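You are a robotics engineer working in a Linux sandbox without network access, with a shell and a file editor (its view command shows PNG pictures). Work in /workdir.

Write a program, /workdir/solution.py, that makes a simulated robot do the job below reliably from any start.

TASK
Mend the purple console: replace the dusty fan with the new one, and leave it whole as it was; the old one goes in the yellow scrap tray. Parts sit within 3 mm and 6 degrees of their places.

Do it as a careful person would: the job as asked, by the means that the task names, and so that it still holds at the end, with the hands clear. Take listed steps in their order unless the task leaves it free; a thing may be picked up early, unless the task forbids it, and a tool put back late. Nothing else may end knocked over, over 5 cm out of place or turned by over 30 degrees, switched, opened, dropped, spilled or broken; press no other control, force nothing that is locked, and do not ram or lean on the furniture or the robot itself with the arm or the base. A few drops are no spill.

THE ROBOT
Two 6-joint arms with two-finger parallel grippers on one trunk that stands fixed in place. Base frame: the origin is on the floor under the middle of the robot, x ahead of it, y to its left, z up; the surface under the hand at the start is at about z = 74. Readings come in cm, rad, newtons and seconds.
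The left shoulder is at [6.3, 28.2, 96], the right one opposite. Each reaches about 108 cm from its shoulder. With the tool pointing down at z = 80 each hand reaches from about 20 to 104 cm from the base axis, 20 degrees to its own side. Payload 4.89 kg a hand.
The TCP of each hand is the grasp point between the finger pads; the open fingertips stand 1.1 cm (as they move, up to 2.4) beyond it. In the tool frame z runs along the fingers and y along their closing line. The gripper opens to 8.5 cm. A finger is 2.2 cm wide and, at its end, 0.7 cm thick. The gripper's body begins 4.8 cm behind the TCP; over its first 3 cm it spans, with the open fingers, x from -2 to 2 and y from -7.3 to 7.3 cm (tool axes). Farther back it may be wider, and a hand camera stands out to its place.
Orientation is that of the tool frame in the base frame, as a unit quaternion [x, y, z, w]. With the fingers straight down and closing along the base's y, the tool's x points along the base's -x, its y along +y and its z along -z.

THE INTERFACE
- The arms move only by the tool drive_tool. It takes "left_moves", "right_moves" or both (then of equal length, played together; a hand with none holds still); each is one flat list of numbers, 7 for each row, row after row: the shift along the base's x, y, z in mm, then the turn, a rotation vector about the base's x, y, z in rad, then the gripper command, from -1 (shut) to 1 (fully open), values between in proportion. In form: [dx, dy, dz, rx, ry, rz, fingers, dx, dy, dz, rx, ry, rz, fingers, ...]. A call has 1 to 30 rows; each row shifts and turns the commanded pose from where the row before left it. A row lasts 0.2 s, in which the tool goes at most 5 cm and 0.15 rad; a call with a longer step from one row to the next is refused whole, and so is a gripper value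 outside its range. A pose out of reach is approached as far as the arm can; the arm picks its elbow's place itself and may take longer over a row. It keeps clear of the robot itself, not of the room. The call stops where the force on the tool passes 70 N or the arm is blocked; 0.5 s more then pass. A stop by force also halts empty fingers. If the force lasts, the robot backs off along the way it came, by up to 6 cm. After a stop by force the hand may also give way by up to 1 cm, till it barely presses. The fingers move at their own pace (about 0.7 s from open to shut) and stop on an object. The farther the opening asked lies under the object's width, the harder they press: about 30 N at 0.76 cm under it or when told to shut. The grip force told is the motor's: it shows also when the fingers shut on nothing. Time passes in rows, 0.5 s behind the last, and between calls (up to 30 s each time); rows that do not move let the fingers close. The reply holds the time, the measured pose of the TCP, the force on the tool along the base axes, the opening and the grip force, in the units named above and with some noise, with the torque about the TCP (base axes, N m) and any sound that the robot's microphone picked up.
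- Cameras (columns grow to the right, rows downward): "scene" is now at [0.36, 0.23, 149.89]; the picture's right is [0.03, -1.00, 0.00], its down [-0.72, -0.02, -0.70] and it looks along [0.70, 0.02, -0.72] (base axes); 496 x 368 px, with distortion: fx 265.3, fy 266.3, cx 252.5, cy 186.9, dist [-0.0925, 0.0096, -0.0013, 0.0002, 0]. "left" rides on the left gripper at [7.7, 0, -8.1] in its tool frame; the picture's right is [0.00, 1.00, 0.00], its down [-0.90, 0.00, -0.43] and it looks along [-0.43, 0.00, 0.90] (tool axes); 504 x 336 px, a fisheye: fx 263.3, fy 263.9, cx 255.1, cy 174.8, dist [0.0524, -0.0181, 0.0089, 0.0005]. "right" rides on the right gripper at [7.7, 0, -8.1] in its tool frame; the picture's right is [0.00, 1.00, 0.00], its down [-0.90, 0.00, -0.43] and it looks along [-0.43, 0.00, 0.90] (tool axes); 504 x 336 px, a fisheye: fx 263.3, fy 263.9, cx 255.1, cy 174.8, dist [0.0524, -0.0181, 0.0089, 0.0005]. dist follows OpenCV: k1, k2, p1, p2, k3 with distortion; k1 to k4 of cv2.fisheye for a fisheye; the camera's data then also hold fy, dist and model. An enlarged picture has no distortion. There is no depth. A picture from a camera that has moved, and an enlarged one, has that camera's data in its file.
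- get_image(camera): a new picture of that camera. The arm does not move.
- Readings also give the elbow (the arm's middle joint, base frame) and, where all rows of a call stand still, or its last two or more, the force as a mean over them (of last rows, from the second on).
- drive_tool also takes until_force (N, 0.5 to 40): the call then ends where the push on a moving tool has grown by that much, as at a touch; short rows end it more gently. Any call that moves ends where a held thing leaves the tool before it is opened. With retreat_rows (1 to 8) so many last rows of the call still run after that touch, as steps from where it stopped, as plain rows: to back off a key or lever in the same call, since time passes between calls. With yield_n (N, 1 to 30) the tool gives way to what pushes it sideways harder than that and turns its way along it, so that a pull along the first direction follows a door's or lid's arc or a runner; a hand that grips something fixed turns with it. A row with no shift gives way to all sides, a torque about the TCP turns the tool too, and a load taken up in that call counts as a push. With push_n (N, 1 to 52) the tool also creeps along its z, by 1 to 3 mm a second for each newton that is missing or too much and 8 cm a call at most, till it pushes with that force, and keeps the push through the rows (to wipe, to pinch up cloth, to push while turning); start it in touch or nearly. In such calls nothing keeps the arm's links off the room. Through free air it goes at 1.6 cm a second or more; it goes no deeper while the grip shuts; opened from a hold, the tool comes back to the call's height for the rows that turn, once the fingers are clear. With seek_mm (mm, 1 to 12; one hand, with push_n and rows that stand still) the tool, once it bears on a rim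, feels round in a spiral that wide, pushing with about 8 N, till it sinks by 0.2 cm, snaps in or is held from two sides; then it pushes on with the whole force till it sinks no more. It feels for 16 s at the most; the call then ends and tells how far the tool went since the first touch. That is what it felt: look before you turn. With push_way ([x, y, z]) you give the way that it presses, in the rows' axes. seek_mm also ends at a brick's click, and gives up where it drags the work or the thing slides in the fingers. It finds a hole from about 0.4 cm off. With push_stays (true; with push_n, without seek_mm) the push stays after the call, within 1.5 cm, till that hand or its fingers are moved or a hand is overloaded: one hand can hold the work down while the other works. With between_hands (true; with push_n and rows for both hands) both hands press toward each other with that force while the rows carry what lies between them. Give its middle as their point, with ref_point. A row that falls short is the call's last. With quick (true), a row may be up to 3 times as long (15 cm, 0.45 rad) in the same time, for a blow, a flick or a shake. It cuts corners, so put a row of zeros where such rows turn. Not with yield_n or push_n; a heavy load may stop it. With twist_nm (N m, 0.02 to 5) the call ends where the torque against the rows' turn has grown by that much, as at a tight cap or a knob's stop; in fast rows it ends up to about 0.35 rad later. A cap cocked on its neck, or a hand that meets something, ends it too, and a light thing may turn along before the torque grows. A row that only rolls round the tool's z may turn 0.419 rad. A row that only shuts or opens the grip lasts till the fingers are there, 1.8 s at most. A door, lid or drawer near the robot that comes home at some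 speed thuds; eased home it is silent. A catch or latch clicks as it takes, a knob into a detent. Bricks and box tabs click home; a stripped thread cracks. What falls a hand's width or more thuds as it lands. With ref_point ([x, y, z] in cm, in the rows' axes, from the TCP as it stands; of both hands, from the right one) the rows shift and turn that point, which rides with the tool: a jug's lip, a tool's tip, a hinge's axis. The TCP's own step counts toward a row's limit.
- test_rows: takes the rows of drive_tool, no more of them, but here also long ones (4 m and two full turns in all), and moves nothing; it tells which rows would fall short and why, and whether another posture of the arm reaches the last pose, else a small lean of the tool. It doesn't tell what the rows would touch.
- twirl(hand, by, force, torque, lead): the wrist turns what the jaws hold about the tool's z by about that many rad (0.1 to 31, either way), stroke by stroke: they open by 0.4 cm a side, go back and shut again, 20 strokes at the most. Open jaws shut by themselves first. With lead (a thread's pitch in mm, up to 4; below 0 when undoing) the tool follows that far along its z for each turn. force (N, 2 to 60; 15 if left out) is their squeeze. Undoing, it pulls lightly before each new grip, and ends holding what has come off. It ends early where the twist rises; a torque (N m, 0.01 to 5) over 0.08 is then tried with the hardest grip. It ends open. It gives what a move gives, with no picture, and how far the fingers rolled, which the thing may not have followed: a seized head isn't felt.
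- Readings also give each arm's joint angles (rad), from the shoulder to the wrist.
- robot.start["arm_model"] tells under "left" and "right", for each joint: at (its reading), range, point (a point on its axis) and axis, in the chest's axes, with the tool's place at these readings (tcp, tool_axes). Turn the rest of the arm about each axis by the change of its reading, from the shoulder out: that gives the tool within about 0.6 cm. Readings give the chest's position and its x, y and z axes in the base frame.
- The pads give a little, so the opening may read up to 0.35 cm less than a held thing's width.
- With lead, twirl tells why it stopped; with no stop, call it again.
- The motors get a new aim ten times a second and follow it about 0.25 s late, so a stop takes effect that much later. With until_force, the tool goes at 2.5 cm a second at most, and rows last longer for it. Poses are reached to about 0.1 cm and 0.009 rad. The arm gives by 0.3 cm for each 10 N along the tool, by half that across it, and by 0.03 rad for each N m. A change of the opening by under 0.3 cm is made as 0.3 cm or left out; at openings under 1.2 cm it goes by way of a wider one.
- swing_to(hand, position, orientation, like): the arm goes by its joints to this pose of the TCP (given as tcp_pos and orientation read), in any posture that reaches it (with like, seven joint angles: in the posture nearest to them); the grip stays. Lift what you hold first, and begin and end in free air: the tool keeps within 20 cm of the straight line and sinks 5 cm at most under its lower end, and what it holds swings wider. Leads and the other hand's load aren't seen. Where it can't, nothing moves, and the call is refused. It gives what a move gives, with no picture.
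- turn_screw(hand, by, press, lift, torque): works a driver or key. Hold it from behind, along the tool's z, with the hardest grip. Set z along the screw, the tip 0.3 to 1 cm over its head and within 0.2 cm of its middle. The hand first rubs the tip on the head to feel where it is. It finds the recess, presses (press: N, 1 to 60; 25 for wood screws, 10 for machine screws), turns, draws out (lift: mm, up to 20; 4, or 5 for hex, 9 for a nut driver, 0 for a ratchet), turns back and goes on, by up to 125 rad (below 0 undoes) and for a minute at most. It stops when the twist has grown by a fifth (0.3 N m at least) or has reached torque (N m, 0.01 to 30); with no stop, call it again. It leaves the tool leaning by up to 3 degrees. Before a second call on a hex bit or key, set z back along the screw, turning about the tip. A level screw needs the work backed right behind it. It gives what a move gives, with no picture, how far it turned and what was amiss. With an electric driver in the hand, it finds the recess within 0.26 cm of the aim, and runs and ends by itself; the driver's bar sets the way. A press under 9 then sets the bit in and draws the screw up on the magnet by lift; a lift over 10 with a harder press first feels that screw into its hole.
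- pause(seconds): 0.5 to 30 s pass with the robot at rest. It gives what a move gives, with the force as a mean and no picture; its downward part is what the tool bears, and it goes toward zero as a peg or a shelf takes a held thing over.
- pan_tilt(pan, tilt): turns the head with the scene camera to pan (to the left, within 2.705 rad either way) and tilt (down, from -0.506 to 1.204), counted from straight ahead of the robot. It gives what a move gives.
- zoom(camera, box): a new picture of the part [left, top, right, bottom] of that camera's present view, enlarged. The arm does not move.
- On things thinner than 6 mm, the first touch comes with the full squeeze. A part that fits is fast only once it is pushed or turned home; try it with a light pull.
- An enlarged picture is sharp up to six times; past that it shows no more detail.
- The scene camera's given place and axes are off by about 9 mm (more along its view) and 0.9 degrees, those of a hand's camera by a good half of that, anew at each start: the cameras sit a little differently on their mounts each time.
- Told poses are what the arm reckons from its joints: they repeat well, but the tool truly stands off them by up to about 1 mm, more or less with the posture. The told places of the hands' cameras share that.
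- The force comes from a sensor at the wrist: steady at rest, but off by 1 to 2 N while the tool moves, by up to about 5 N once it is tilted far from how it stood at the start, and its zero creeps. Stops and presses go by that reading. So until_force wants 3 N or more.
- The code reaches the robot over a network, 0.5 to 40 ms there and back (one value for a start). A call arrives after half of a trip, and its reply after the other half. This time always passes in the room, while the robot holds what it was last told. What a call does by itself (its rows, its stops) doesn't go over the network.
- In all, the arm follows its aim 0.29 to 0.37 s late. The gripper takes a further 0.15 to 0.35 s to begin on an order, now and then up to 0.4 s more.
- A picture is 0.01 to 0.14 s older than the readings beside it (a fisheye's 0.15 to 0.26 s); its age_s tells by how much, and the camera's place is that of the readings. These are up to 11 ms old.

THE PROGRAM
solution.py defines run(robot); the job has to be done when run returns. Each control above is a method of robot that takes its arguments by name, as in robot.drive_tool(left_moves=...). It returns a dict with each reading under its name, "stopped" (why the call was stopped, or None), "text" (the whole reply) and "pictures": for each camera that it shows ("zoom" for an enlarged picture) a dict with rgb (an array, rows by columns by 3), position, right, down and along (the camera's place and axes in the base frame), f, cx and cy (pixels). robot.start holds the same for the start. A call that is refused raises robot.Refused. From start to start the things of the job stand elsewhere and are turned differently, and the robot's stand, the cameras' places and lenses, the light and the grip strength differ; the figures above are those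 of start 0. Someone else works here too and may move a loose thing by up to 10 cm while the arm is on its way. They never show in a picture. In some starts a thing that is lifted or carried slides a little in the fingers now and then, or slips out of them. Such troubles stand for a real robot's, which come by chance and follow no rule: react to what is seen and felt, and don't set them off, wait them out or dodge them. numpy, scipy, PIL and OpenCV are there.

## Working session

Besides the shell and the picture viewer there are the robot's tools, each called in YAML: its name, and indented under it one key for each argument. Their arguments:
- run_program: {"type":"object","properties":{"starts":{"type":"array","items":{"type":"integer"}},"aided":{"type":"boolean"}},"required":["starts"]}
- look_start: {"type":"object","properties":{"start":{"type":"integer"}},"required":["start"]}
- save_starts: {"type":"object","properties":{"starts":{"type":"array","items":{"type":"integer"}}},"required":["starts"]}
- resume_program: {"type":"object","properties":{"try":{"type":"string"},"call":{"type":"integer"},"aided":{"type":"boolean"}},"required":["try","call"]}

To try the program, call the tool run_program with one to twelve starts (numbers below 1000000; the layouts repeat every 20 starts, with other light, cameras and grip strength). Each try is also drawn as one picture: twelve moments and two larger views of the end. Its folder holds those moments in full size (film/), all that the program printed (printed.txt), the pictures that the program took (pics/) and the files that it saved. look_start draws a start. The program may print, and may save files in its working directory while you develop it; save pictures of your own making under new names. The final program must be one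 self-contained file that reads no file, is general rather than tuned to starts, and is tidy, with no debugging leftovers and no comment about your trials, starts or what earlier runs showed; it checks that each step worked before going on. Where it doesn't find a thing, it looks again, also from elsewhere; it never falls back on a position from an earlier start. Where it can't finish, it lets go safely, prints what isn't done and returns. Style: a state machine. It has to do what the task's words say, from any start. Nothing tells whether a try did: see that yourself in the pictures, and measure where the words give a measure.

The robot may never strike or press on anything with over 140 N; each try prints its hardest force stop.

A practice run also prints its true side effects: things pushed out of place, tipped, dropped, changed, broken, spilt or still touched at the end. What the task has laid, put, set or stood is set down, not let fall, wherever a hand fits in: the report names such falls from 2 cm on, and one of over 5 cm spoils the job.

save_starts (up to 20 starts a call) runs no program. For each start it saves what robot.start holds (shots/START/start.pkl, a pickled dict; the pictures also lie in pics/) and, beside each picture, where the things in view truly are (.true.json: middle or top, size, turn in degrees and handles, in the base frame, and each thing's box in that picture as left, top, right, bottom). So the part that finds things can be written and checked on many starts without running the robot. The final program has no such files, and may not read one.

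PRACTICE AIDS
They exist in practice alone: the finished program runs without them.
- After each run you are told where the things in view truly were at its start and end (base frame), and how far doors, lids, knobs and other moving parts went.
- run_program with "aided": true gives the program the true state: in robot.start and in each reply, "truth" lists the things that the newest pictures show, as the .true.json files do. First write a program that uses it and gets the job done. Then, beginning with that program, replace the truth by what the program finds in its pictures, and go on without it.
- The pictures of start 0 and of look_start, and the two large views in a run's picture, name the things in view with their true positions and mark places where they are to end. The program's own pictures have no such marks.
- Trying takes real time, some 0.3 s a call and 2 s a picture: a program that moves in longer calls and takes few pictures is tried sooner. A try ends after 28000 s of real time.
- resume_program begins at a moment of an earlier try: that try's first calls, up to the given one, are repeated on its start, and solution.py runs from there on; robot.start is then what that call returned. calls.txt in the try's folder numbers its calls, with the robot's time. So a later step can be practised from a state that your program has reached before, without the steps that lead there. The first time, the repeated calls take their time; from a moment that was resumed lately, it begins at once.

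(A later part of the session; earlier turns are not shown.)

```bash
cd /workdir && cat src/b_shapes.py src/c_view.py
```

```text
# -------------------------------------------------------------------------------------------------
# Shapes. A shape's frame is the middle of its underside, with the axes of the console's case:
# y runs along the case, from the heat sink to the fan.
# -------------------------------------------------------------------------------------------------

SPACING = 0.25  # of the points along an edge


def rectangle(hx, hy, radius, far_radius=None):
    """Points and outward normals of a rounded rectangle; far_radius is that of its +y corners."""
    far_radius = radius if far_radius is None else far_radius
    corners = [(1, 1, far_radius), (-1, 1, far_radius), (-1, -1, radius), (1, -1, radius)]
    points, normals = [], []
    for k, (sx, sy, r) in enumerate(corners):
        middle = np.array([sx * (hx - r), sy * (hy - r)])
        for t in fractions(r * np.pi / 2):
            normals.append([np.cos((k + t) * np.pi / 2), np.sin((k + t) * np.pi / 2)])
            points.append(middle + r * np.array(normals[-1]))
        tx, ty, tr = corners[(k + 1) % 4]
        out = np.array([np.cos((k + 1) * np.pi / 2), np.sin((k + 1) * np.pi / 2)])
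        a, b = middle + r * out, np.array([tx * (hx - tr), ty * (hy - tr)]) + tr * out
        for t in fractions(np.linalg.norm(b - a)):
            points.append(a + t * (b - a))
            normals.append(out)
    return np.array(points), np.array(normals)


def fractions(length):
    n = int(round(length / SPACING))
    return (np.arange(n) + 0.5) / max(n, 1)


def ring(radius):
    angles = np.linspace(0, 2 * np.pi, max(12, int(2 * np.pi * radius / SPACING)), endpoint=False)
    normals = np.c_[np.cos(angles), np.sin(angles)]
    return radius * normals, normals


def copies(outline, *middles):
    points, normals = outline
    return np.vstack([points + middle for middle in middles]), np.tile(normals, (len(middles), 1))


def lines(*ends):
    points, normals = [], []
    for a, b in np.array(ends, float):
        length = np.linalg.norm(b - a)
        for t in np.linspace(0.2, 0.8, max(4, int(length / SPACING / 2))):
            points.append(a + t * (b - a))
            normals.append(np.array([b[1] - a[1], a[0] - b[0]]) / length)
    return np.array(points), np.array(normals)


def basin(hx, hy, height, wall, floor):
    """The solids of an open box."""
    return [((-hx, -hy, 0), (wall - hx, hy, height)), ((hx - wall, -hy, 0), (hx, hy, height)),
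            ((-hx, -hy, 0), (hx, wall - hy, height)), ((-hx, hy - wall, 0), (hx, hy, height)),
            ((wall - hx, wall - hy, 0), (hx - wall, hy - wall, floor))]


def posts(radius, height, *middles):
    return [((x - radius, y - radius, 0), (x + radius, y + radius, height)) for x, y in middles]


class Shape:
    """The edges by which a thing is recognised, and the room that it takes.

    Each edge is (outline, height, foot). One with a foot is a wall that goes down to that height
    and shows its lower edge too, where it faces the camera. The first edge bounds the top face,
    and the last dim ones may be lost in shadow.
    The shape repeats after a turn by period, and nearly does after each move in look_alikes.
    A hollow shape lists its solids as (low corner, high corner); they can hide its own edges.
    """

    def __init__(self, size, edges, dim=0, period=360, look_alikes=(), solids=()):
        self.size, self.period, self.look_alikes = np.array(size, float), period, look_alikes
        self.solids, self.face = np.array(solids, float), edges[0][1]
        points, normals, twins, groups = [], [], [], []
        for k, ((xy, normal), height, foot) in enumerate(edges):
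            for z, twin in [(height, height)] if foot is None else [(height, foot), (foot, height)]:
                points.append(np.c_[xy, np.full(len(xy), z)])
                normals.append(np.c_[normal, np.zeros(len(xy))])
                twins.append(np.full(len(xy), twin - z))
                groups.append(4 * k + 2 * (twin > z) + (len(xy) > 60) * (np.abs(normal[:, 0]) > 0.707))
        self.points, self.normals = np.vstack(points), np.vstack(normals)
        self.tangents = np.cross([0.0, 0.0, 1.0], self.normals)
        self.to_twin, self.groups = np.concatenate(twins), np.concatenate(groups)
        self.clear_groups = 4 * (len(edges) - dim)  # the groups with lower numbers are the clear ones
        self.least_groups = 0.6 * len(set(self.groups[(self.to_twin <= 0) & (self.groups < self.clear_groups)]))
        self.radius = np.linalg.norm(self.size[:2]) / 2

    def solid_boxes(self, T):
        return [(T, low, high) for low, high in self.solids]

    def box(self, T):
        return T, self.size * (-0.5, -0.5, 0), self.size * (0.5, 0.5, 1)

    def corners(self, T, margin=0.0):
        hx, hy = self.size[:2] / 2 + margin
        return carried(T, [(x, y, z) for x in (-hx, hx) for y in (-hy, hy) for z in (0, self.face)])

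    def underside(self, T):
        xs, ys = (np.linspace(-side / 2, side / 2, int(side) + 1) for side in self.size[:2])
        return carried(T, spots(xs, ys, 0.0))

    def turned_like(self, T, other):
        """Of the poses that look the same as T, the one whose yaw is nearest to that of other."""
        return T @ pose(yaw=wrapped(yaw_of(T), yaw_of(other), self.period) - yaw_of(T))

    def offset(self, A, B):
        """How far the corners lie apart at two poses."""
        return np.linalg.norm(self.corners(A) - self.corners(B), axis=1).max()


BRACKET_POSTS, DUCT_POSTS = [(-3.7, 3.6), (3.7, 3.6)], [(0, -7.2), (0, 7.2)]
HEAT_SINK = ((-2.8, -6.5, 0), (2.8, -0.3, 3.1))
CASE = Shape((12.6, 17.6, 1.8), [
    (rectangle(6.3, 8.8, 1.23), 1.8, 0.0),
    (rectangle(6.025, 8.52, 0.96), 1.8, None),
    (rectangle(5.7, 8.2, 0.5), 0.6, None)],
    dim=1, period=180,
    solids=basin(6.3, 8.8, 1.8, 0.5, 0.6) + [HEAT_SINK]
    + posts(0.4, 2.44, *BRACKET_POSTS) + posts(0.2, 3.0, *BRACKET_POSTS)
    + posts(0.4, 3.2, *DUCT_POSTS) + posts(0.2, 3.9, *DUCT_POSTS))
COVER = Shape((12.6, 17.6, 3.87), [
    (rectangle(6.3, 8.8, 1.23), 2.75, 0.0),
    (rectangle(2.12, 6.52, 0.88), 3.87, 2.75)], period=180)
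DUCT = Shape((5.8, 16.0, 0.9), [
    (rectangle(2.9, 8.0, 0.62), 0.9, 0.0),
    (copies(ring(2.09), (0, 3.6)), 0.9, None),
    (copies(ring(0.28), *DUCT_POSTS), 0.9, None),
    (lines(*[((x, -5.6), (x, -0.4)) for x in (-1.88, -1.72, 1.72, 1.88)]), 0.9, None)],
    look_alikes=[pose(yaw=180)])
BRACKET = Shape((8.8, 1.6, 0.75), [
    (rectangle(4.4, 0.8, 0.53), 0.75, 0.0),
    (copies(ring(0.28), (-3.7, 0), (3.7, 0)), 0.75, None)], period=180)
FAN_EDGES = [
    (rectangle(2.78, 2.78, 0.05, 1.4), 1.8, 0.0),
    (ring(0.75), 1.72, None),
    (lines(((0, -2.7), (0.7, -2.1)), ((-0.7, -2.1), (0, -2.7))), 1.8, None)]
INTAKE = (ring(2.01), 1.8, None)  # on the old fan it is hidden under dust
QUARTER_TURNS = [pose(yaw=yaw) for yaw in (90, 180, 270)]
OLD_FAN = Shape((5.6, 5.6, 1.8), FAN_EDGES, look_alikes=QUARTER_TURNS)
NEW_FAN = Shape((5.6, 5.6, 1.8), FAN_EDGES + [INTAKE], look_alikes=QUARTER_TURNS)
TRAY_FLOOR = 0.4
TRAY = Shape((11.2, 11.2, 2.6), [(rectangle(5.58, 5.58, 0.6), 2.6, 0.0)], period=90,
             solids=basin(5.6, 5.6, 2.6, 0.4, TRAY_FLOOR))
MAT = Shape((23.0, 52.0, 0.7), [(rectangle(11.5, 26.0, 0.5), 0.7, None)], period=180)


# -------------------------------------------------------------------------------------------------
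# Pictures, and how shapes are found in them
# -------------------------------------------------------------------------------------------------

FAINT = 0.012  # the relative change of colour per pixel from which on it counts as an edge
NEAR, FAR = (3, 3, 2, 2), (10, 7, 5, 3, 2, 2)  # how many pixels away a fit seeks edges, round by round


def camera_pose(picture):
    axes = np.array([picture["right"], picture["down"], picture["along"]], float).T
    return rigid(picture["position"], Rotation.from_matrix(axes).as_rotvec())


def sample(image, pixels):
    """The image's values at these (column, row) places, of any leading shape."""
    flat = np.asarray(pixels, np.float32).reshape(-1, 2)
    rows = len(flat) // 1024 + 1
    grid = np.zeros((rows * 1024, 2), np.float32)
    grid[:len(flat)] = flat
    values = cv2.remap(image, grid.reshape(rows, 1024, 2), None, cv2.INTER_LINEAR,
                       borderMode=cv2.BORDER_REPLICATE)
    return values.reshape(rows * 1024, -1)[:len(flat)].reshape(*np.shape(pixels)[:-1], image.shape[2])


def doubled(directions):
    """Unit vectors at twice the angle, so that opposite directions become the same."""
    x, y = directions[..., 0], directions[..., 1]
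    return np.stack([x * x - y * y, 2 * x * y], axis=-1)


def edge_field(image):
    """The doubled direction across the edge at each pixel; its length nears 1 on a clear edge."""
    level = cv2.GaussianBlur(image.mean(axis=2), (0, 0), 1.5)[..., None] + 30.0
    gx, gy = (cv2.Sobel(image, cv2.CV_32F, dx, 1 - dx) / (8.0 * level) for dx in (1, 0))
    xx, yy, xy = (cv2.GaussianBlur((a * b).sum(axis=2), (0, 0), 0.7) for a, b in ((gx, gx), (gy, gy), (gx, gy)))
    return np.dstack([xx - yy, 2 * xy]) / (xx + yy + 4 * FAINT ** 2)[..., None]


class View:
    """An enlarged, hence undistorted, picture and the place that it was taken from."""

    def __init__(self, picture, mount):
        self.smooth = cv2.GaussianBlur(np.asarray(picture["rgb"], np.float32), (0, 0), 0.9)
        self.field = edge_field(self.smooth)
        self.f, self.centre = picture["f"], np.array([picture["cx"], picture["cy"]])
        self.told = camera_pose(picture)
        self.camera = self.told @ mount
        self.blinds = []  # the boxes that hide what lies behind them

    def project(self, points):
        local = (np.asarray(points) - self.camera[:3, 3]) @ self.camera[:3, :3]
        return self.f * local[..., :2] / np.maximum(local[..., 2:], 0.1) + self.centre

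    def in_frame(self, pixels):
        return np.all((pixels > 3) & (pixels < np.array(self.smooth.shape[1::-1]) - 4), axis=-1)

    def shows(self, points, more_blinds=()):
        seen = self.in_frame(self.project(points))
        for T, low, high in [*self.blinds, *more_blinds]:
            U = inverse(T)
            eye = carried(U, self.camera[:3, 3])
            rays = carried(U, points) - eye
            rays[np.abs(rays) < 1e-9] = 1e-9
            a, b = (low - eye) / rays, (high - eye) / rays
            enter, leave = np.minimum(a, b).max(-1), np.maximum(a, b).min(-1)
            seen &= ~((enter < leave) & (enter < 0.98) & (leave > 0.0))
        return seen

    def edges(self, shape, T):
        """The points of the shape's edges, their pixels, and the directions along and across them."""
        points = carried(T, shape.points)
        pixels = self.project(points)
        along = self.project(points + 0.01 * shape.tangents @ T[:3, :3].T) - pixels
        along /= np.linalg.norm(along, axis=1, keepdims=True) + 1e-12
        return points, pixels, along, np.c_[along[:, 1], -along[:, 0]]

    def faces(self, shape, T):
        """At which points of its edges the shape's side is turned to the camera."""
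        return np.sum((carried(inverse(T), self.camera[:3, 3]) - shape.points) * shape.normals, axis=1) > 0

    def plan(self, middle, radius, density):
        """The level plane round middle as seen from above: its points, their colours, which are seen."""
        span = np.arange(-int(radius * density), int(radius * density) + 1) / density
        points = np.stack([*np.meshgrid(span, span), np.zeros((len(span),) * 2)], axis=-1) + middle
        pixels = self.project(points)
        shrink = self.f / np.linalg.norm(middle - self.camera[:3, 3]) / density
        image = cv2.GaussianBlur(self.smooth, (0, 0), max(0.3, 0.4 * shrink))
        return points, sample(image, pixels), self.in_frame(pixels)


class Match:
    """A shape's visible edge points in a view, each paired with the best edge within reach pixels."""

    def __init__(self, view, shape, T, reach):
        points, pixels, along, across = view.edges(shape, T)
        facing = view.faces(shape, T)
        twins = view.project(points + np.outer(shape.to_twin, T[:3, 2]))
        wall = np.abs(np.sum((twins - pixels) * across, axis=1))
        blurred_together = facing & (wall < 4.0) & ((shape.to_twin > 0) | (wall > 0.8))
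        keep = view.shows(points, shape.solid_boxes(T)) & (facing | (shape.to_twin <= 0)) & ~blurred_together
        self.points, self.groups, self.across = shape.points[keep], shape.groups[keep], across[keep]

        steps = np.arange(-reach - 1.5, reach + 1.51, 0.5)
        spots = pixels[keep][:, None] + steps[:, None] * self.across[:, None]
        strip = np.mean([sample(view.smooth, spots + k * along[keep][:, None]) for k in range(-2, 3)], axis=0)
        slope = np.linalg.norm(strip[:, 4:] - strip[:, :-4], axis=2) / 2
        level = np.mean(strip[:, 5:-1] + strip[:, 1:-5], axis=2) / 2
        inner, steps = slope[:, 1:-1], steps[3:-3]
        contrast = inner / (level + 30.0) * ((inner >= slope[:, :-2]) & (inner > slope[:, 2:]))
        merit = contrast / (contrast + 0.05) * np.exp(-0.5 * (steps / (0.7 * reach)) ** 2)
        rows, best = np.arange(len(merit)), merit.argmax(axis=1)
        before, here, after = (slope[rows, best + k] for k in range(3))
        nudge = np.clip(0.25 * (before - after) / np.minimum(before - 2 * here + after, -1e-6), -0.25, 0.25)
        self.found = pixels[keep] + (steps[best] + nudge)[:, None] * self.across
        self.firmness = np.clip((contrast[rows, best] - FAINT) / 0.05, 0.0, 1.0)

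    def errors(self, view, T):
        return np.sum((view.project(carried(T, self.points)) - self.found) * self.across, axis=1)


def fit(view, shape, guess, spread, pivot=None, reaches=FAR):
    """The shape's pose near a guess; spread holds the likely shifts and turns in pivot's axes.

    Blur makes bright things look larger, so each group of edges may also move outward as a whole.
    """
    pivot = guess @ pose(z=shape.face) if pivot is None else pivot
    rest, groups = inverse(pivot) @ guess, np.unique(shape.groups)
    swelling = 0.25 + 0.01 * view.f / np.linalg.norm(guess[:3, 3] - view.camera[:3, 3])
    stiffness = np.concatenate([spread, np.full(len(groups), swelling)]) ** -2.0
    q = np.zeros(len(stiffness))

    def place(q):
        return pivot @ rigid(q[:3], q[3:6]) @ rest

    for reach in reaches:
        match = Match(view, shape, place(q), reach)
        errors = match.errors(view, place(q))
        slopes = np.array([(match.errors(view, place(q[:6] + 1e-4 * e)) - errors) / 1e-4 for e in np.eye(6)]).T
        slopes = np.hstack([slopes, match.groups[:, None] == groups])
        errors, step = errors + slopes[:, 6:] @ q[6:], np.zeros(len(q))
        for _ in range(5):
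            misfit = (errors + slopes @ step) / (0.3 * reach)
            weights = match.firmness / (1.0 + misfit ** 2) ** 2 / (0.5 * reach) ** 2
            normal = slopes.T @ (weights[:, None] * slopes) + np.diag(stiffness)
            step = -np.linalg.solve(normal, slopes.T @ (weights * errors) + stiffness * q)
        q += step
    return place(q)


def aligned(view, shape, T):
    """T after the small level shift that lays most of the shape's edges on edges of the picture.

    Where edges run close together, a fit alone may settle on the wrong one.
    """
    points, _, _, across = view.edges(shape, T)
    keep = view.shows(points, shape.solid_boxes(T)) & (view.faces(shape, T) | (shape.to_twin <= 0))
    shifts = spots(*[np.linspace(-0.6, 0.6, 21)] * 2, 0.0)
    field = sample(view.field, view.project(points[keep] + shifts[:, None]))
    return pose(*shifts[np.sum(field * doubled(across[keep]), axis=(1, 2)).argmax()]) @ T


def agreement(view, shape, T):
    """How well the picture bears out the shape's upper edges, from 0 to 1.

    The worst clear edge counts as much as all together; a wall's foot can stand in for its top.
    """
    points, pixels, _, across = view.edges(shape, T)
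    upper = shape.to_twin <= 0
    seen = view.shows(points, shape.solid_boxes(T)) & upper
    groups = [g for g in np.unique(shape.groups) if np.sum(seen & (shape.groups == g)) >= 6]
    clear = [g for g in groups if g < shape.clear_groups]
    if seen.sum() < 0.28 * upper.sum() or len(clear) < shape.least_groups or T[2, 2] < 0.75:
        return 0.0
    feet = view.project(points + np.outer(shape.to_twin * view.faces(shape, T), T[:3, 2]))
    top, foot = (np.sum(sample(view.field, where) * doubled(across), axis=1) for where in (pixels, feet))
    overall = np.mean([top[seen & (shape.groups == g)].mean() for g in groups])
    worst = min(np.maximum(top, foot)[seen & (shape.groups == g)].mean() for g in clear)
    return (overall + worst) / 2


def candidates(view, shape, guess, radius, heights, density=4):
    """Rough level poses at which the shape's top face may lie within radius of a guess, best first."""
    on_face = shape.points[:, 2] == shape.face
    half = int(np.ceil(shape.radius * density)) + 1
    yaws = np.linspace(0, shape.period, int(np.radians(shape.period) * shape.radius / 0.5), endpoint=False)
    templates = []
    for yaw in yaws:
        T, template = pose(yaw=yaw), np.zeros((2 * half + 1, 2 * half + 1, 2), np.float32)
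        columns, rows = np.round(carried(T, shape.points[on_face])[:, :2] * density + half).astype(int).T
        np.add.at(template, (rows, columns), doubled(carried(T, shape.normals[on_face])) / on_face.sum())
        templates.append(template)
    found = []
    for z in heights:
        middle = np.array([guess[0, 3], guess[1, 3], z + shape.face])
        points, image, seen = view.plan(middle, radius + half / density, 2 * density)
        field = cv2.GaussianBlur(edge_field(image) * seen[..., None], (0, 0), 1.2)[::2, ::2].copy()
        for yaw, template in zip(yaws, templates):
            scores = cv2.matchTemplate(field, template, cv2.TM_CCORR)
            for _ in range(3):
                _, score, _, (column, row) = cv2.minMaxLoc(scores)
                x, y, _ = points[2 * (row + half), 2 * (column + half)]
                found.append((score, x, y, z, yaw))
                cv2.circle(scores, (column, row), 2 * density, -1.0, -1)
    return [pose(*place) for _, *place in sorted(found, reverse=True)[:400]]


def mount_from(sightings, T, z_spread):
    """The hand camera's true place on its mount and the level pose, near T, of the cover that it saw.

    Each sighting is a view and the cover's pose as fitted to that view alone.
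    Also gives the misfit that is left, in pixels.
    """
    marks = []
    for view, seen_at in sightings:
        points = COVER.points[view.shows(carried(seen_at, COVER.points)) & (COVER.to_twin <= 0)][::4]
        marks.append((view, points, view.project(carried(seen_at, points))))
    spread = np.array([0.6, 0.6, 1.2, 0.015, 0.015, 0.015, 5.0, 5.0, z_spread, 20.0])

    def errors(q):
        mount, cover, misses = rigid(q[:3], q[3:6]), T @ pose(*q[6:]), []
        for view, points, pixels in marks:
            local = carried(inverse(view.told @ mount) @ cover, points)
            misses.append((view.f * local[:, :2] / local[:, 2:] + view.centre - pixels).ravel())
        return np.concatenate([q / spread] + misses)

    q = least_squares(errors, np.zeros(10), x_scale=spread).x
    return rigid(q[:3], q[3:6]), T @ pose(*q[6:]), np.sqrt(np.mean(errors(q)[10:] ** 2))
```

```bash
cd /workdir && cat tools/debug_tail.py tools/rep.sh tools/replay.py tools/stats.py tools/sub.py tools/build.py; ls runs | tail -20; tools/rep.sh 019 4
```

```text
# ===== practice-only hooks (not part of the final program) =====
import pickle as _pk, time as _tm, traceback as _tb
_LOG = open('log.txt', 'w'); _REC = []; _S = dict(t=0, n=0, truth={}, pic=-1)
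def _log(*a): print(*a, file=_LOG, flush=True)
def _ps(T):
    if T is None: return 'None'
    r = np.degrees(turn_of(pose(yaw=-yaw_of(T)) @ T))
    return f'({T[0,3]:.2f} {T[1,3]:.2f} {T[2,3]:.2f} y{yaw_of(T):.1f} t{r[0]:.1f},{r[1]:.1f})'
_NAMES = {'case': 'console case', 'cover': 'console cover', 'scrap tray': 'yellow scrap tray'}
def _tr(name):
    t = _S['truth'].get(_NAMES.get(name, name))
    return '' if not t else f"TRUE {t['centre'][0]} {t['centre'][1]} {t['foot_top_z'][0]} y{wrapped(t['yaw']+90):.0f} t{t['tilt']}"
class _Robot:
    def __init__(s, r): s.r = r; s.start = r.start; s.Refused = r.Refused
    def __getattr__(s, name):
        f = getattr(s.r, name)
        def call(**k):
            try: r = f(**k)
            except s.Refused as e:
                _log('REFUSED', name, e); raise
            _S['n'] += 1; _S['t'] = r.get('time_s', _S['t'])
            if 'truth' in r and r['pictures']: _S['truth'] = {t['name']: t for t in r['truth']}
            if name == 'zoom': _S['pic'] += 1; _S['last'] = r['pictures']['zoom']
            if name == 'drive_tool':
                side = 'left' if 'left_moves' in k else 'right'
                T = rigid(r[side + '_tcp_pos'], Rotation.from_quat(r[side + '_orientation']).as_rotvec())
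                extra = [l for l in r['text'].split('\n') if not l.startswith(('time', 'left', 'right', 'chest', 'head', 'stopped in', 'truth'))]
                st = r['stopped'] or ''
                _log(f"   #{_S['n']} {_S['t']:.1f} {side[0]}{len(k[side+'_moves'])//7}", {a: b for a, b in k.items() if 'moves' not in a} or '', _ps(T @ DOWN), 'F', r[side + '_ft_force'], 'g', r[side + '_finger_gap'], 'TOUCH' if 'as much as' in st else st, extra or '')
            return r
        return call
def _groups(view, shape, T):
    points, pixels, _, across = view.edges(shape, T); seen = view.shows(points, shape.solid_boxes(T)) & (shape.to_twin <= 0)
    m = np.sum(sample(view.field, pixels) * doubled(across), axis=1)
    return '/'.join(f'{m[seen&(shape.groups==g)].mean():.2f}' for g in np.unique(shape.groups) if (seen & (shape.groups == g)).sum() >= 6)
def _keep(kind, view, thing, guess, T, **more):
    _REC.append(dict(kind=kind, pic=_S['pic'], call=_S['n'], cam={k: v for k, v in _S['last'].items() if k != 'rgb'}, camera=view.camera, blinds=view.blinds, name=thing.name, guess=guess, T=T, truth=_S['truth'], **more))
_recognise, _gripped, _mount = recognise, recognise_gripped, mount_from
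def recognise(view, thing, guess, radius, heights, spread):
    t = _tm.process_time(); T = _recognise(view, thing, guess, radius, heights, spread)
    _keep('free', view, thing, guess, T, radius=radius, heights=heights, spread=spread)
    _log(f"  see p{_S['pic']} {thing.name}", _ps(T), '' if T is None else f'a={agreement(view, thing.shape, T):.2f} {_groups(view, thing.shape, T)}', f'{_tm.process_time()-t:.1f}s', _tr(thing.name))
    return T
def recognise_gripped(view, part, tool, held):
    H = _gripped(view, part, tool, held); T = None if H is None else tool @ H
    _keep('held', view, part, tool @ held, T, tool=tool)
    _log(f"  held p{_S['pic']} {part.name}", _ps(T), '' if T is None else f'slid {_ps(inverse(held) @ H)} a={agreement(view, part.shape, T):.2f} {_groups(view, part.shape, T)}', _tr(part.name))
    return H
def mount_from(*a):
    M, T, e = _mount(*a); _log('  mount', np.round(M[:3, 3], 2), np.round(turn_of(M), 4), _ps(T), f'misfit {e:.2f}')
    return M, T, e
def _wrap(name):
    f = getattr(Repair, name)
    def g(self):
        _log(f"{name.upper()} {self.part.name} step {self.step} #{_S['n']} t={_S['t']}")
        try: return f(self)
        except Mishap as e:
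            _log('!! MISHAP', e); raise
    setattr(Repair, name, g)
for _s in State:
    if _s is not State.END: _wrap(_s.name.lower())
def run(robot):
    try: Repair(_Robot(robot)).run()
    except Exception:
        _log(_tb.format_exc()); print(_tb.format_exc()[-900:])
    _pk.dump(_REC, open('rec.pkl', 'wb')); print('t', _S['t'], 'calls', _S['n'], 'pics', _S['pic'] + 1)
#!/bin/bash
# short report for each run dir matching the prefix
for d in /workdir/runs/$1*; do echo "== $(basename $d) $(tail -2 $d/printed.txt | tr '\n' ' ' | cut -c1-150)"; grep -B1 -E "MISHAP|Traceback|REFUSED" $d/log.txt | grep -v '^--' | cut -c1-190 | head -${2:-14}; done
# re-run recognition on recorded pictures:  replay.py run [names...]
import sys; sys.path.insert(0,'/workdir/tools')
from dev import *
def truth(r):
    t=r['truth'].get({'case':'console case','cover':'console cover','scrap tray':'yellow scrap tray'}.get(r['name'],r['name']))
    return '' if not t else f"TRUE {t['centre'][0]} {t['centre'][1]} {t['foot_top_z'][0]} y{wrapped(t['yaw']+90):.0f} t{t['tilt']}"
def redo(r):
    v=vw(r); th=THINGS[r['name']]
    T0,lo,hi=v.blinds[0]; v.blinds[0]=(T0,np.array([-2.1,-8,-20]),np.array([2.1,8,-4.7]))
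    if r['kind']=='held':
        H=recognise_gripped(v,th,r['tool'],inverse(r['tool'])@r['guess']); T=None if H is None else r['tool']@H
    else: T=recognise(v,th,r['guess'],r['radius'],r['heights'],r['spread'])
    return v,T
if __name__=='__main__':
    for r in recs(sys.argv[1]):
        if sys.argv[2:] and not any(n in r['name'] or n==f"p{r['pic']}" for n in sys.argv[2:]): continue
        t=time.time(); v,T=redo(r); sh=THINGS[r['name']].shape
        print(f"p{r['pic']} {r['kind']} {r['name']}",ps(T),'' if T is None else f"a={agreement(v,sh,T):.2f} {groups(v,sh,T)} {v.f/np.linalg.norm(T[:3,3]-v.camera[:3,3]):.0f}px/cm",f'{time.time()-t:.1f}s',truth(r))
def sheet(items,cols=3,scale=1.0,gain=1.0):
    ims=[]
    for run,p,n in items:
        for r in recs(run):
            if r['pic']==p and n in r['name']:
                THINGS[r['name']].trusted=True
                v,T=redo(r); im=draw(v,[(THINGS[r['name']].shape,T if T is not None else r['guess'])],scale,gain)
                cv2.putText(im,f"{run} p{p} {'' if T is not None else 'NONE'}",(10,18),0,0.55,(255,255,0),2); ims.append(im); break
    mont(ims,'/workdir/view/m.png',cols,label=False)
# replay all sightings; error vs truth relative to the run's common offset
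import sys; sys.path.insert(0,'/workdir/tools')
from replay import *
from multiprocessing import Pool
TN={'case':'console case','cover':'console cover','scrap tray':'yellow scrap tray'}
def one(run):
    out=[]
    for r in recs(run):
        t=r['truth'].get(TN.get(r['name'],r['name']))
        if not t or r['pic']<7 or (os.environ.get('ONLY') and os.environ['ONLY'] not in r['name'] and r['name']!='air duct'): continue
        THINGS[r['name']].trusted=r.get('trusted',True)
        v,T=redo(r); sh=THINGS[r['name']].shape
        tr=np.array([*t['centre'][:2],t['foot_top_z'][0]])
        out.append(dict(run=run,pic=r['pic'],kind=r['kind'],name=r['name'],T=T,old=r['T'],tr=tr,tilt=t['tilt'],yaw=t['yaw']+90,a=0 if T is None else agreement(v,sh,T),dist=np.linalg.norm(v.camera[:3,3]-tr),g='' if T is None else groups(v,sh,T)))
    return out
if __name__=='__main__':
    runs=[os.path.basename(d) for p in sys.argv[1:] for d in glob.glob(f'/workdir/runs/{p}*')]
    with Pool(2) as p: A=sum(p.map(one,runs),[])
    pickle.dump(A,open('/tmp/stats.pkl','wb'))
    off={run:np.median([a['T'][:3,3]-a['tr'] for a in A if a['run']==run and a['T'] is not None and a['name'] in('cover','air duct')],axis=0) for run in runs}
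    for n in THINGS:
        for k in ('free','held'):
            B=[a for a in A if a['name']==n and a['kind']==k and a['T'] is not None]
            if not B: continue
            E=np.array([a['T'][:3,3]-a['tr']-off[a['run']] for a in B])
            print(n,k,len(B),'med',np.median(E,0).round(2),'p95',np.percentile(np.abs(E),95,axis=0).round(2),'a',np.percentile([a['a'] for a in B],[0,5,50]).round(2))
    for a in A:
        if a['T'] is None or np.abs(a['T'][:3,3]-a['tr']-off[a['run']]).max()>0.24 or a['a']<0.7: print('  ',a['run'],a['pic'],a['kind'],a['name'],ps(a['T']),a['tr'],f"t{a['tilt']} a={a['a']:.2f}",a['g'])
def sub(f,a,b):
    f='/workdir/src/'+f if '/' not in f else f
    s=open(f).read(); assert s.count(a)==1,(f,a,s.count(a)); open(f,'w').write(s.replace(a,b))
import glob,sys
s=''.join(open(f).read() for f in sorted(glob.glob('/workdir/src/[a-z]_*.py')))
if 'debug' in sys.argv: s+=open('/workdir/tools/debug_tail.py').read()
compile(s,'solution.py','exec')
open('/workdir/solution.py','w').write(s); print(len(s.splitlines()),'lines')
014_start0
015_start0
016_start0
017_start0
017_start10
017_start17
017_start5
018_start0
019_start1
019_start10
019_start11
019_start12
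019_start2
019_start3
019_start4
019_start5
019_start6
019_start7
019_start8
019_start9
== 019_start1 Not done: fit the new fan, fit the fan bracket, fit the air duct, fit the cover t 291.3 calls 203 pics 56 
  see p37 new fan (69.61 -3.34 75.29 y0.1 t0.3,0.0) a=0.84 0.99/0.93/0.93/0.99/0.76 0.1s TRUE 69.7 -3.5 75.3 y0 t0
!! MISHAP it is no longer under the fingers
  see p40 new fan (69.62 -3.49 75.46 y-0.0 t-0.6,-0.1) a=0.86 0.99/0.82/0.93/0.99/0.81 0.1s TRUE 69.7 -3.5 75.3 y0 t0
!! MISHAP it is no longer under the fingers
== 019_start10 Not done: scrap the dusty fan, fit the new fan, fit the fan bracket, fit the air duct, fit the cover t 164.0 calls 132 pics 22 
   #107 141.8 r3  (79.38 9.55 94.14 y-0.2 t0.1,-0.2) F [0.0, -0.1, -0.2] g 8.51  
!! MISHAP the hand doesn't get there
   #111 145.3 r3  (79.52 9.65 94.10 y0.2 t0.3,-0.3) F [0.5, -0.3, 0.0] g 8.51  
!! MISHAP the hand doesn't get there
== 019_start11 Not done: fit the air duct, fit the cover t 458.9 calls 336 pics 84 
  see p38 fan bracket (45.23 -8.75 73.99 y-5.9 t1.0,0.1) a=0.98 0.99/0.98 0.7s TRUE 45.2 -8.7 74.0 y-6 t0
!! MISHAP it is no longer under the fingers
  see p53 case None  2.0s TRUE 69.7 -12.1 74.7 y0 t0
!! MISHAP the case isn't where it was
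== 019_start12 Not done: scrap the dusty fan, fit the new fan, fit the fan bracket, fit the air duct, fit the cover t 148.7 calls 121 pics 22 
   #96 126.5 r3  (70.88 20.37 93.61 y0.1 t0.2,-0.5) F [0.0, -0.5, -0.3] g 8.51  
!! MISHAP the hand doesn't get there
   #100 130.2 r3  (70.99 20.42 93.68 y0.1 t0.3,-0.8) F [-0.2, 0.1, 0.2] g 8.51  
!! MISHAP the hand doesn't get there
== 019_start2 Not done: scrap the dusty fan, fit the new fan, fit the fan bracket, fit the air duct, fit the cover t 151.2 calls 121 pics 22 
   #96 128.0 r4  (72.66 18.27 93.43 y-0.3 t-0.1,-0.3) F [0.1, 0.2, 0.2] g 8.51  
!! MISHAP the hand doesn't get there
   #100 131.8 r3  (72.82 18.39 93.51 y-0.3 t0.2,-0.6) F [0.2, 0.4, 0.5] g 8.51  
!! MISHAP the hand doesn't get there
== 019_start3 Not done: fit the cover t 989.5 calls 649 pics 168 
  see p44 air duct None  2.5s TRUE 44.1 9.8 74.0 y-2 t0
!! MISHAP it is no longer under the fingers
   #308 438.1 r3  (69.54 -2.17 82.88 y91.5 t-1.0,1.0) F [-0.3, 0.0, -1.1] g 4.19  
!! MISHAP it doesn't go in
== 019_start4 The new fan is in, the console is closed, and the dusty fan lies in the scrap tray. t 509.0 calls 381 pics 91 
   #107 134.7 r3  (74.11 16.39 94.56 y0.0 t0.2,-0.6) F [0.0, 0.1, 0.1] g 8.53  
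!! MISHAP the hand doesn't get there
   #111 138.1 r3  (74.08 16.51 94.55 y0.0 t0.2,-0.7) F [0.0, 0.0, 0.1] g 8.53  
!! MISHAP the hand doesn't get there
== 019_start5 Not done: fit the air duct, fit the cover t 558.8 calls 379 pics 95 
  see p50 air duct None  2.5s TRUE 37.6 14.3 74.0 y1 t0
!! MISHAP it is no longer under the fingers
   #253 364.6 r16  (47.42 9.24 77.22 y89.8 t0.1,0.4) F [-0.2, -0.1, 0.8] g 0.4 stopped in row 13 (right hand): the held thing left the tool; the commanded pose is now the measured one 
!! MISHAP it is not between the fingers
== 019_start6 The new fan is in, the console is closed, and the dusty fan lies in the scrap tray. t 404.1 calls 293 pics 74 
   #135 180.7 r24  (65.62 -6.66 82.10 y20.0 t0.1,0.1) F [-0.4, -0.3, 0.1] g 2.96 stopped in row 10 (right hand): the held thing left the tool; the commanded pose is now the measured one 
!! MISHAP it is not between the fingers
   #253 342.9 r21  (48.45 -5.72 80.74 y89.8 t0.8,0.2) F [-0.8, 0.1, -0.5] g 1.56 stopped in row 6 (right hand): the held thing left the tool; the commanded pose is now the measured one 
!! MISHAP it is not between the fingers
== 019_start7 Not done: scrap the dusty fan, fit the new fan, fit the fan bracket, fit the air duct, fit the cover t 179.8 calls 154 pics 24 
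   #92 118.7 r7  (79.49 1.40 79.79 y-0.3 t-0.1,0.2) F [-0.2, -0.7, 4.0] g 1.59  
!! MISHAP it doesn't come off
   #129 158.0 r4  (76.95 13.17 93.34 y-0.3 t0.1,-0.2) F [0.1, 0.0, 0.4] g 8.53  
!! MISHAP the hand doesn't get there
== 019_start8 Not done: scrap the dusty fan, fit the new fan, fit the fan bracket, fit the air duct, fit the cover t 213.6 calls 157 pics 43 
  see p24 dusty fan (64.84 -8.35 75.37 y-0.2 t0.0,-0.0) a=0.92 0.99/0.87/0.97/0.99 0.1s TRUE 64.8 -8.4 75.3 y0 t0
!! MISHAP it is no longer under the fingers
  see p27 dusty fan (64.82 -8.39 75.38 y-0.2 t-0.0,0.0) a=0.90 0.99/0.85/0.97/0.99 0.1s TRUE 64.8 -8.4 75.3 y0 t0
!! MISHAP it is no longer under the fingers
== 019_start9 Not done: fit the air duct, fit the cover t 567.3 calls 402 pics 101 
  see p69 case None  2.3s TRUE 69.6 -2.0 74.7 y0 t0
!! MISHAP the case isn't where it was
   #375 524.9 r16  (53.16 11.08 77.40 y89.8 t-0.2,-0.3) F [0.0, -0.4, 0.4] g 0.32 stopped in row 16 (right hand): the held thing left the tool; the commanded pose is now the measured one 
!! MISHAP it is not between the fingers
```

```bash
cd /workdir && for s in 3 5 9 11; do echo "=== $s"; grep -B2 -E "MISHAP" runs/019_start$s/log.txt | grep -v '^--' | cut -c1-200 | head -48; done
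```

```text
=== 3
   #169 228.2 r4  (52.36 11.05 79.07 y90.4 t-0.0,-0.2) F [0.0, 0.1, 0.3] g 7.16  
  see p44 air duct None  2.5s TRUE 44.1 9.8 74.0 y-2 t0
!! MISHAP it is no longer under the fingers
  held p80 cover (69.59 -2.29 76.75 y1.5 t-1.5,-0.2) slid (-0.00 -0.08 0.03 y0.0 t-1.4,-0.1) a=0.85 0.93/0.95/0.82/0.82 TRUE 69.6 -2.3 76.5 y2 t2
   #308 438.1 r3  (69.54 -2.17 82.88 y91.5 t-1.0,1.0) F [-0.3, 0.0, -1.1] g 4.19  
!! MISHAP it doesn't go in
  held p99 cover (68.99 -2.34 76.66 y0.8 t-1.7,-1.1) slid (0.01 -0.05 0.06 y-0.4 t-0.9,-0.1) a=0.83 0.96/0.94/0.78/0.81 TRUE 68.9 -2.4 76.3 y1 t2
   #380 571.4 r3  (68.87 -2.30 82.29 y91.1 t-0.0,-1.5) F [0.8, -0.4, -1.0] g 4.19  
!! MISHAP it doesn't go in
  held p148 cover (69.44 -3.50 77.29 y4.4 t-1.8,-0.4) slid (0.05 0.04 0.01 y-0.0 t0.0,-0.0) a=0.84 0.95/0.95/0.79/0.83 TRUE 69.4 -3.5 77.0 y4 t2
   #574 869.6 r2 {'until_force': 5.0} (69.61 -3.27 82.20 y93.0 t1.0,-0.4) F [0.4, 0.0, -0.6] g 4.19 TOUCH 
!! MISHAP something is in its way
  held p167 cover (70.91 -3.45 76.61 y6.2 t0.1,-0.2) slid (-0.02 -0.11 0.03 y-0.0 t-1.1,0.1) a=0.73 0.94/0.94/0.62/0.88 TRUE 70.9 -3.5 76.6 y6 t0
   #646 985.1 r3  (70.90 -3.57 82.65 y96.2 t0.4,-4.9) F [0.6, 0.2, -1.2] g 4.19  
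!! MISHAP it doesn't go in
=== 5
   #209 292.9 r3  (46.94 16.30 79.04 y92.7 t-0.2,0.1) F [0.2, -0.2, 0.0] g 7.08  
  see p50 air duct None  2.5s TRUE 37.6 14.3 74.0 y1 t0
!! MISHAP it is no longer under the fingers
   #252 361.5 r1  (64.49 2.94 81.75 y89.8 t0.0,0.0) F [0.7, 0.0, -0.9] g 5.76  
   #253 364.6 r16  (47.42 9.24 77.22 y89.8 t0.1,0.4) F [-0.2, -0.1, 0.8] g 0.4 stopped in row 13 (right hand): the held thing left the tool; the commanded pose is now the measured one 
!! MISHAP it is not between the fingers
LIFT air duct step 6 #292 t=427.8
   #293 429.3 r4 {'until_force': 5.0} (64.50 3.03 80.97 y90.2 t0.2,0.1) F [0.0, -0.1, -0.2] g 4.6  
!! MISHAP it is not between the fingers
PREPARE air duct step 6 #294 t=430.3
   #295 431.3 r2  (64.53 3.02 85.47 y90.2 t0.2,-0.0) F [0.2, -0.4, -0.6] g 0.0 stopped in row 2 (right hand): the held thing left the tool; the commanded pose is now the measured one 
!! MISHAP stopped in row 2 (right hand): the held thing left the tool; the commanded pose is now the measured one
  held p94 air duct (64.44 3.05 79.75 y-0.0 t0.1,-0.0) slid (-0.01 0.03 0.02 y0.0 t-0.0,-0.1) a=0.85 0.99/0.92/0.99/0.90/0.79 TRUE 64.5 2.9 79.8 y0 t0
  see p94 case None  2.3s TRUE 64.5 2.9 74.7 y0 t0
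!! MISHAP the case isn't where it was
=== 9
  held p69 air duct (69.62 -4.25 78.86 y0.0 t0.1,0.4) slid (-0.01 -0.00 0.02 y-0.1 t-0.1,-0.0) a=0.89 0.99/0.86/0.99/0.91/0.87 TRUE 69.7 -4.4 78.8 y0 t1
  see p69 case None  2.3s TRUE 69.6 -2.0 74.7 y0 t0
!! MISHAP the case isn't where it was
   #374 520.7 r1  (69.57 -1.87 81.95 y89.8 t0.1,-0.1) F [0.1, 0.1, -0.8] g 5.75  
   #375 524.9 r16  (53.16 11.08 77.40 y89.8 t-0.2,-0.3) F [0.0, -0.4, 0.4] g 0.32 stopped in row 16 (right hand): the held thing left the tool; the commanded pose is now the measured one 
!! MISHAP it is not between the fingers
  held p100 air duct (69.50 -4.07 78.90 y-0.2 t0.2,-0.1) slid (0.03 -0.00 -0.03 y0.0 t0.0,-0.1) a=0.87 0.99/0.83/0.99/0.91/0.86 TRUE 69.6 -4.2 78.8 y0 t0
  see p100 case None  1.8s TRUE 69.6 -2.0 74.7 y0 t0
!! MISHAP the case isn't where it was
=== 11
   #160 216.2 r3  (49.28 -12.17 79.42 y0.1 t-0.1,-0.2) F [0.3, 0.8, -0.3] g 2.87  
  see p38 fan bracket (45.23 -8.75 73.99 y-5.9 t1.0,0.1) a=0.98 0.99/0.98 0.7s TRUE 45.2 -8.7 74.0 y-6 t0
!! MISHAP it is no longer under the fingers
  held p53 air duct (69.65 -14.96 78.52 y0.1 t-0.3,-0.2) slid (-0.04 0.01 0.01 y0.0 t-0.0,0.0) a=0.87 0.97/0.85/0.95/0.97/0.83 TRUE 69.6 -14.9 78.5 y0 t0
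  see p53 case None  2.0s TRUE 69.7 -12.1 74.7 y0 t0
!! MISHAP the case isn't where it was
  held p63 air duct (69.71 -14.89 78.54 y-0.0 t-0.2,0.0) slid (0.00 0.02 0.02 y-0.0 t-0.2,0.0) a=0.86 0.96/0.85/0.94/0.97/0.81 TRUE 69.7 -14.8 78.6 y0 t0
  see p63 case None  1.8s TRUE 69.7 -12.1 74.7 y0 t0
!! MISHAP the case isn't where it was
  held p73 air duct (69.67 -14.81 78.54 y0.0 t-0.2,0.1) slid (0.00 -0.01 -0.01 y0.0 t-0.1,0.0) a=0.86 0.97/0.85/0.94/0.97/0.81 TRUE 69.7 -14.7 78.6 y0 t0
  see p73 case None  1.4s TRUE 69.7 -12.1 74.7 y0 t0
!! MISHAP the case isn't where it was
  held p83 air duct (69.67 -14.96 78.53 y0.0 t-0.2,-0.0) slid (-0.03 0.02 0.00 y0.1 t-0.4,-0.0) a=0.86 0.97/0.85/0.95/0.97/0.81 TRUE 69.7 -14.9 78.6 y0 t0
  see p83 case None  1.6s TRUE 69.7 -12.1 74.7 y0 t0
!! MISHAP the case isn't where it was
```

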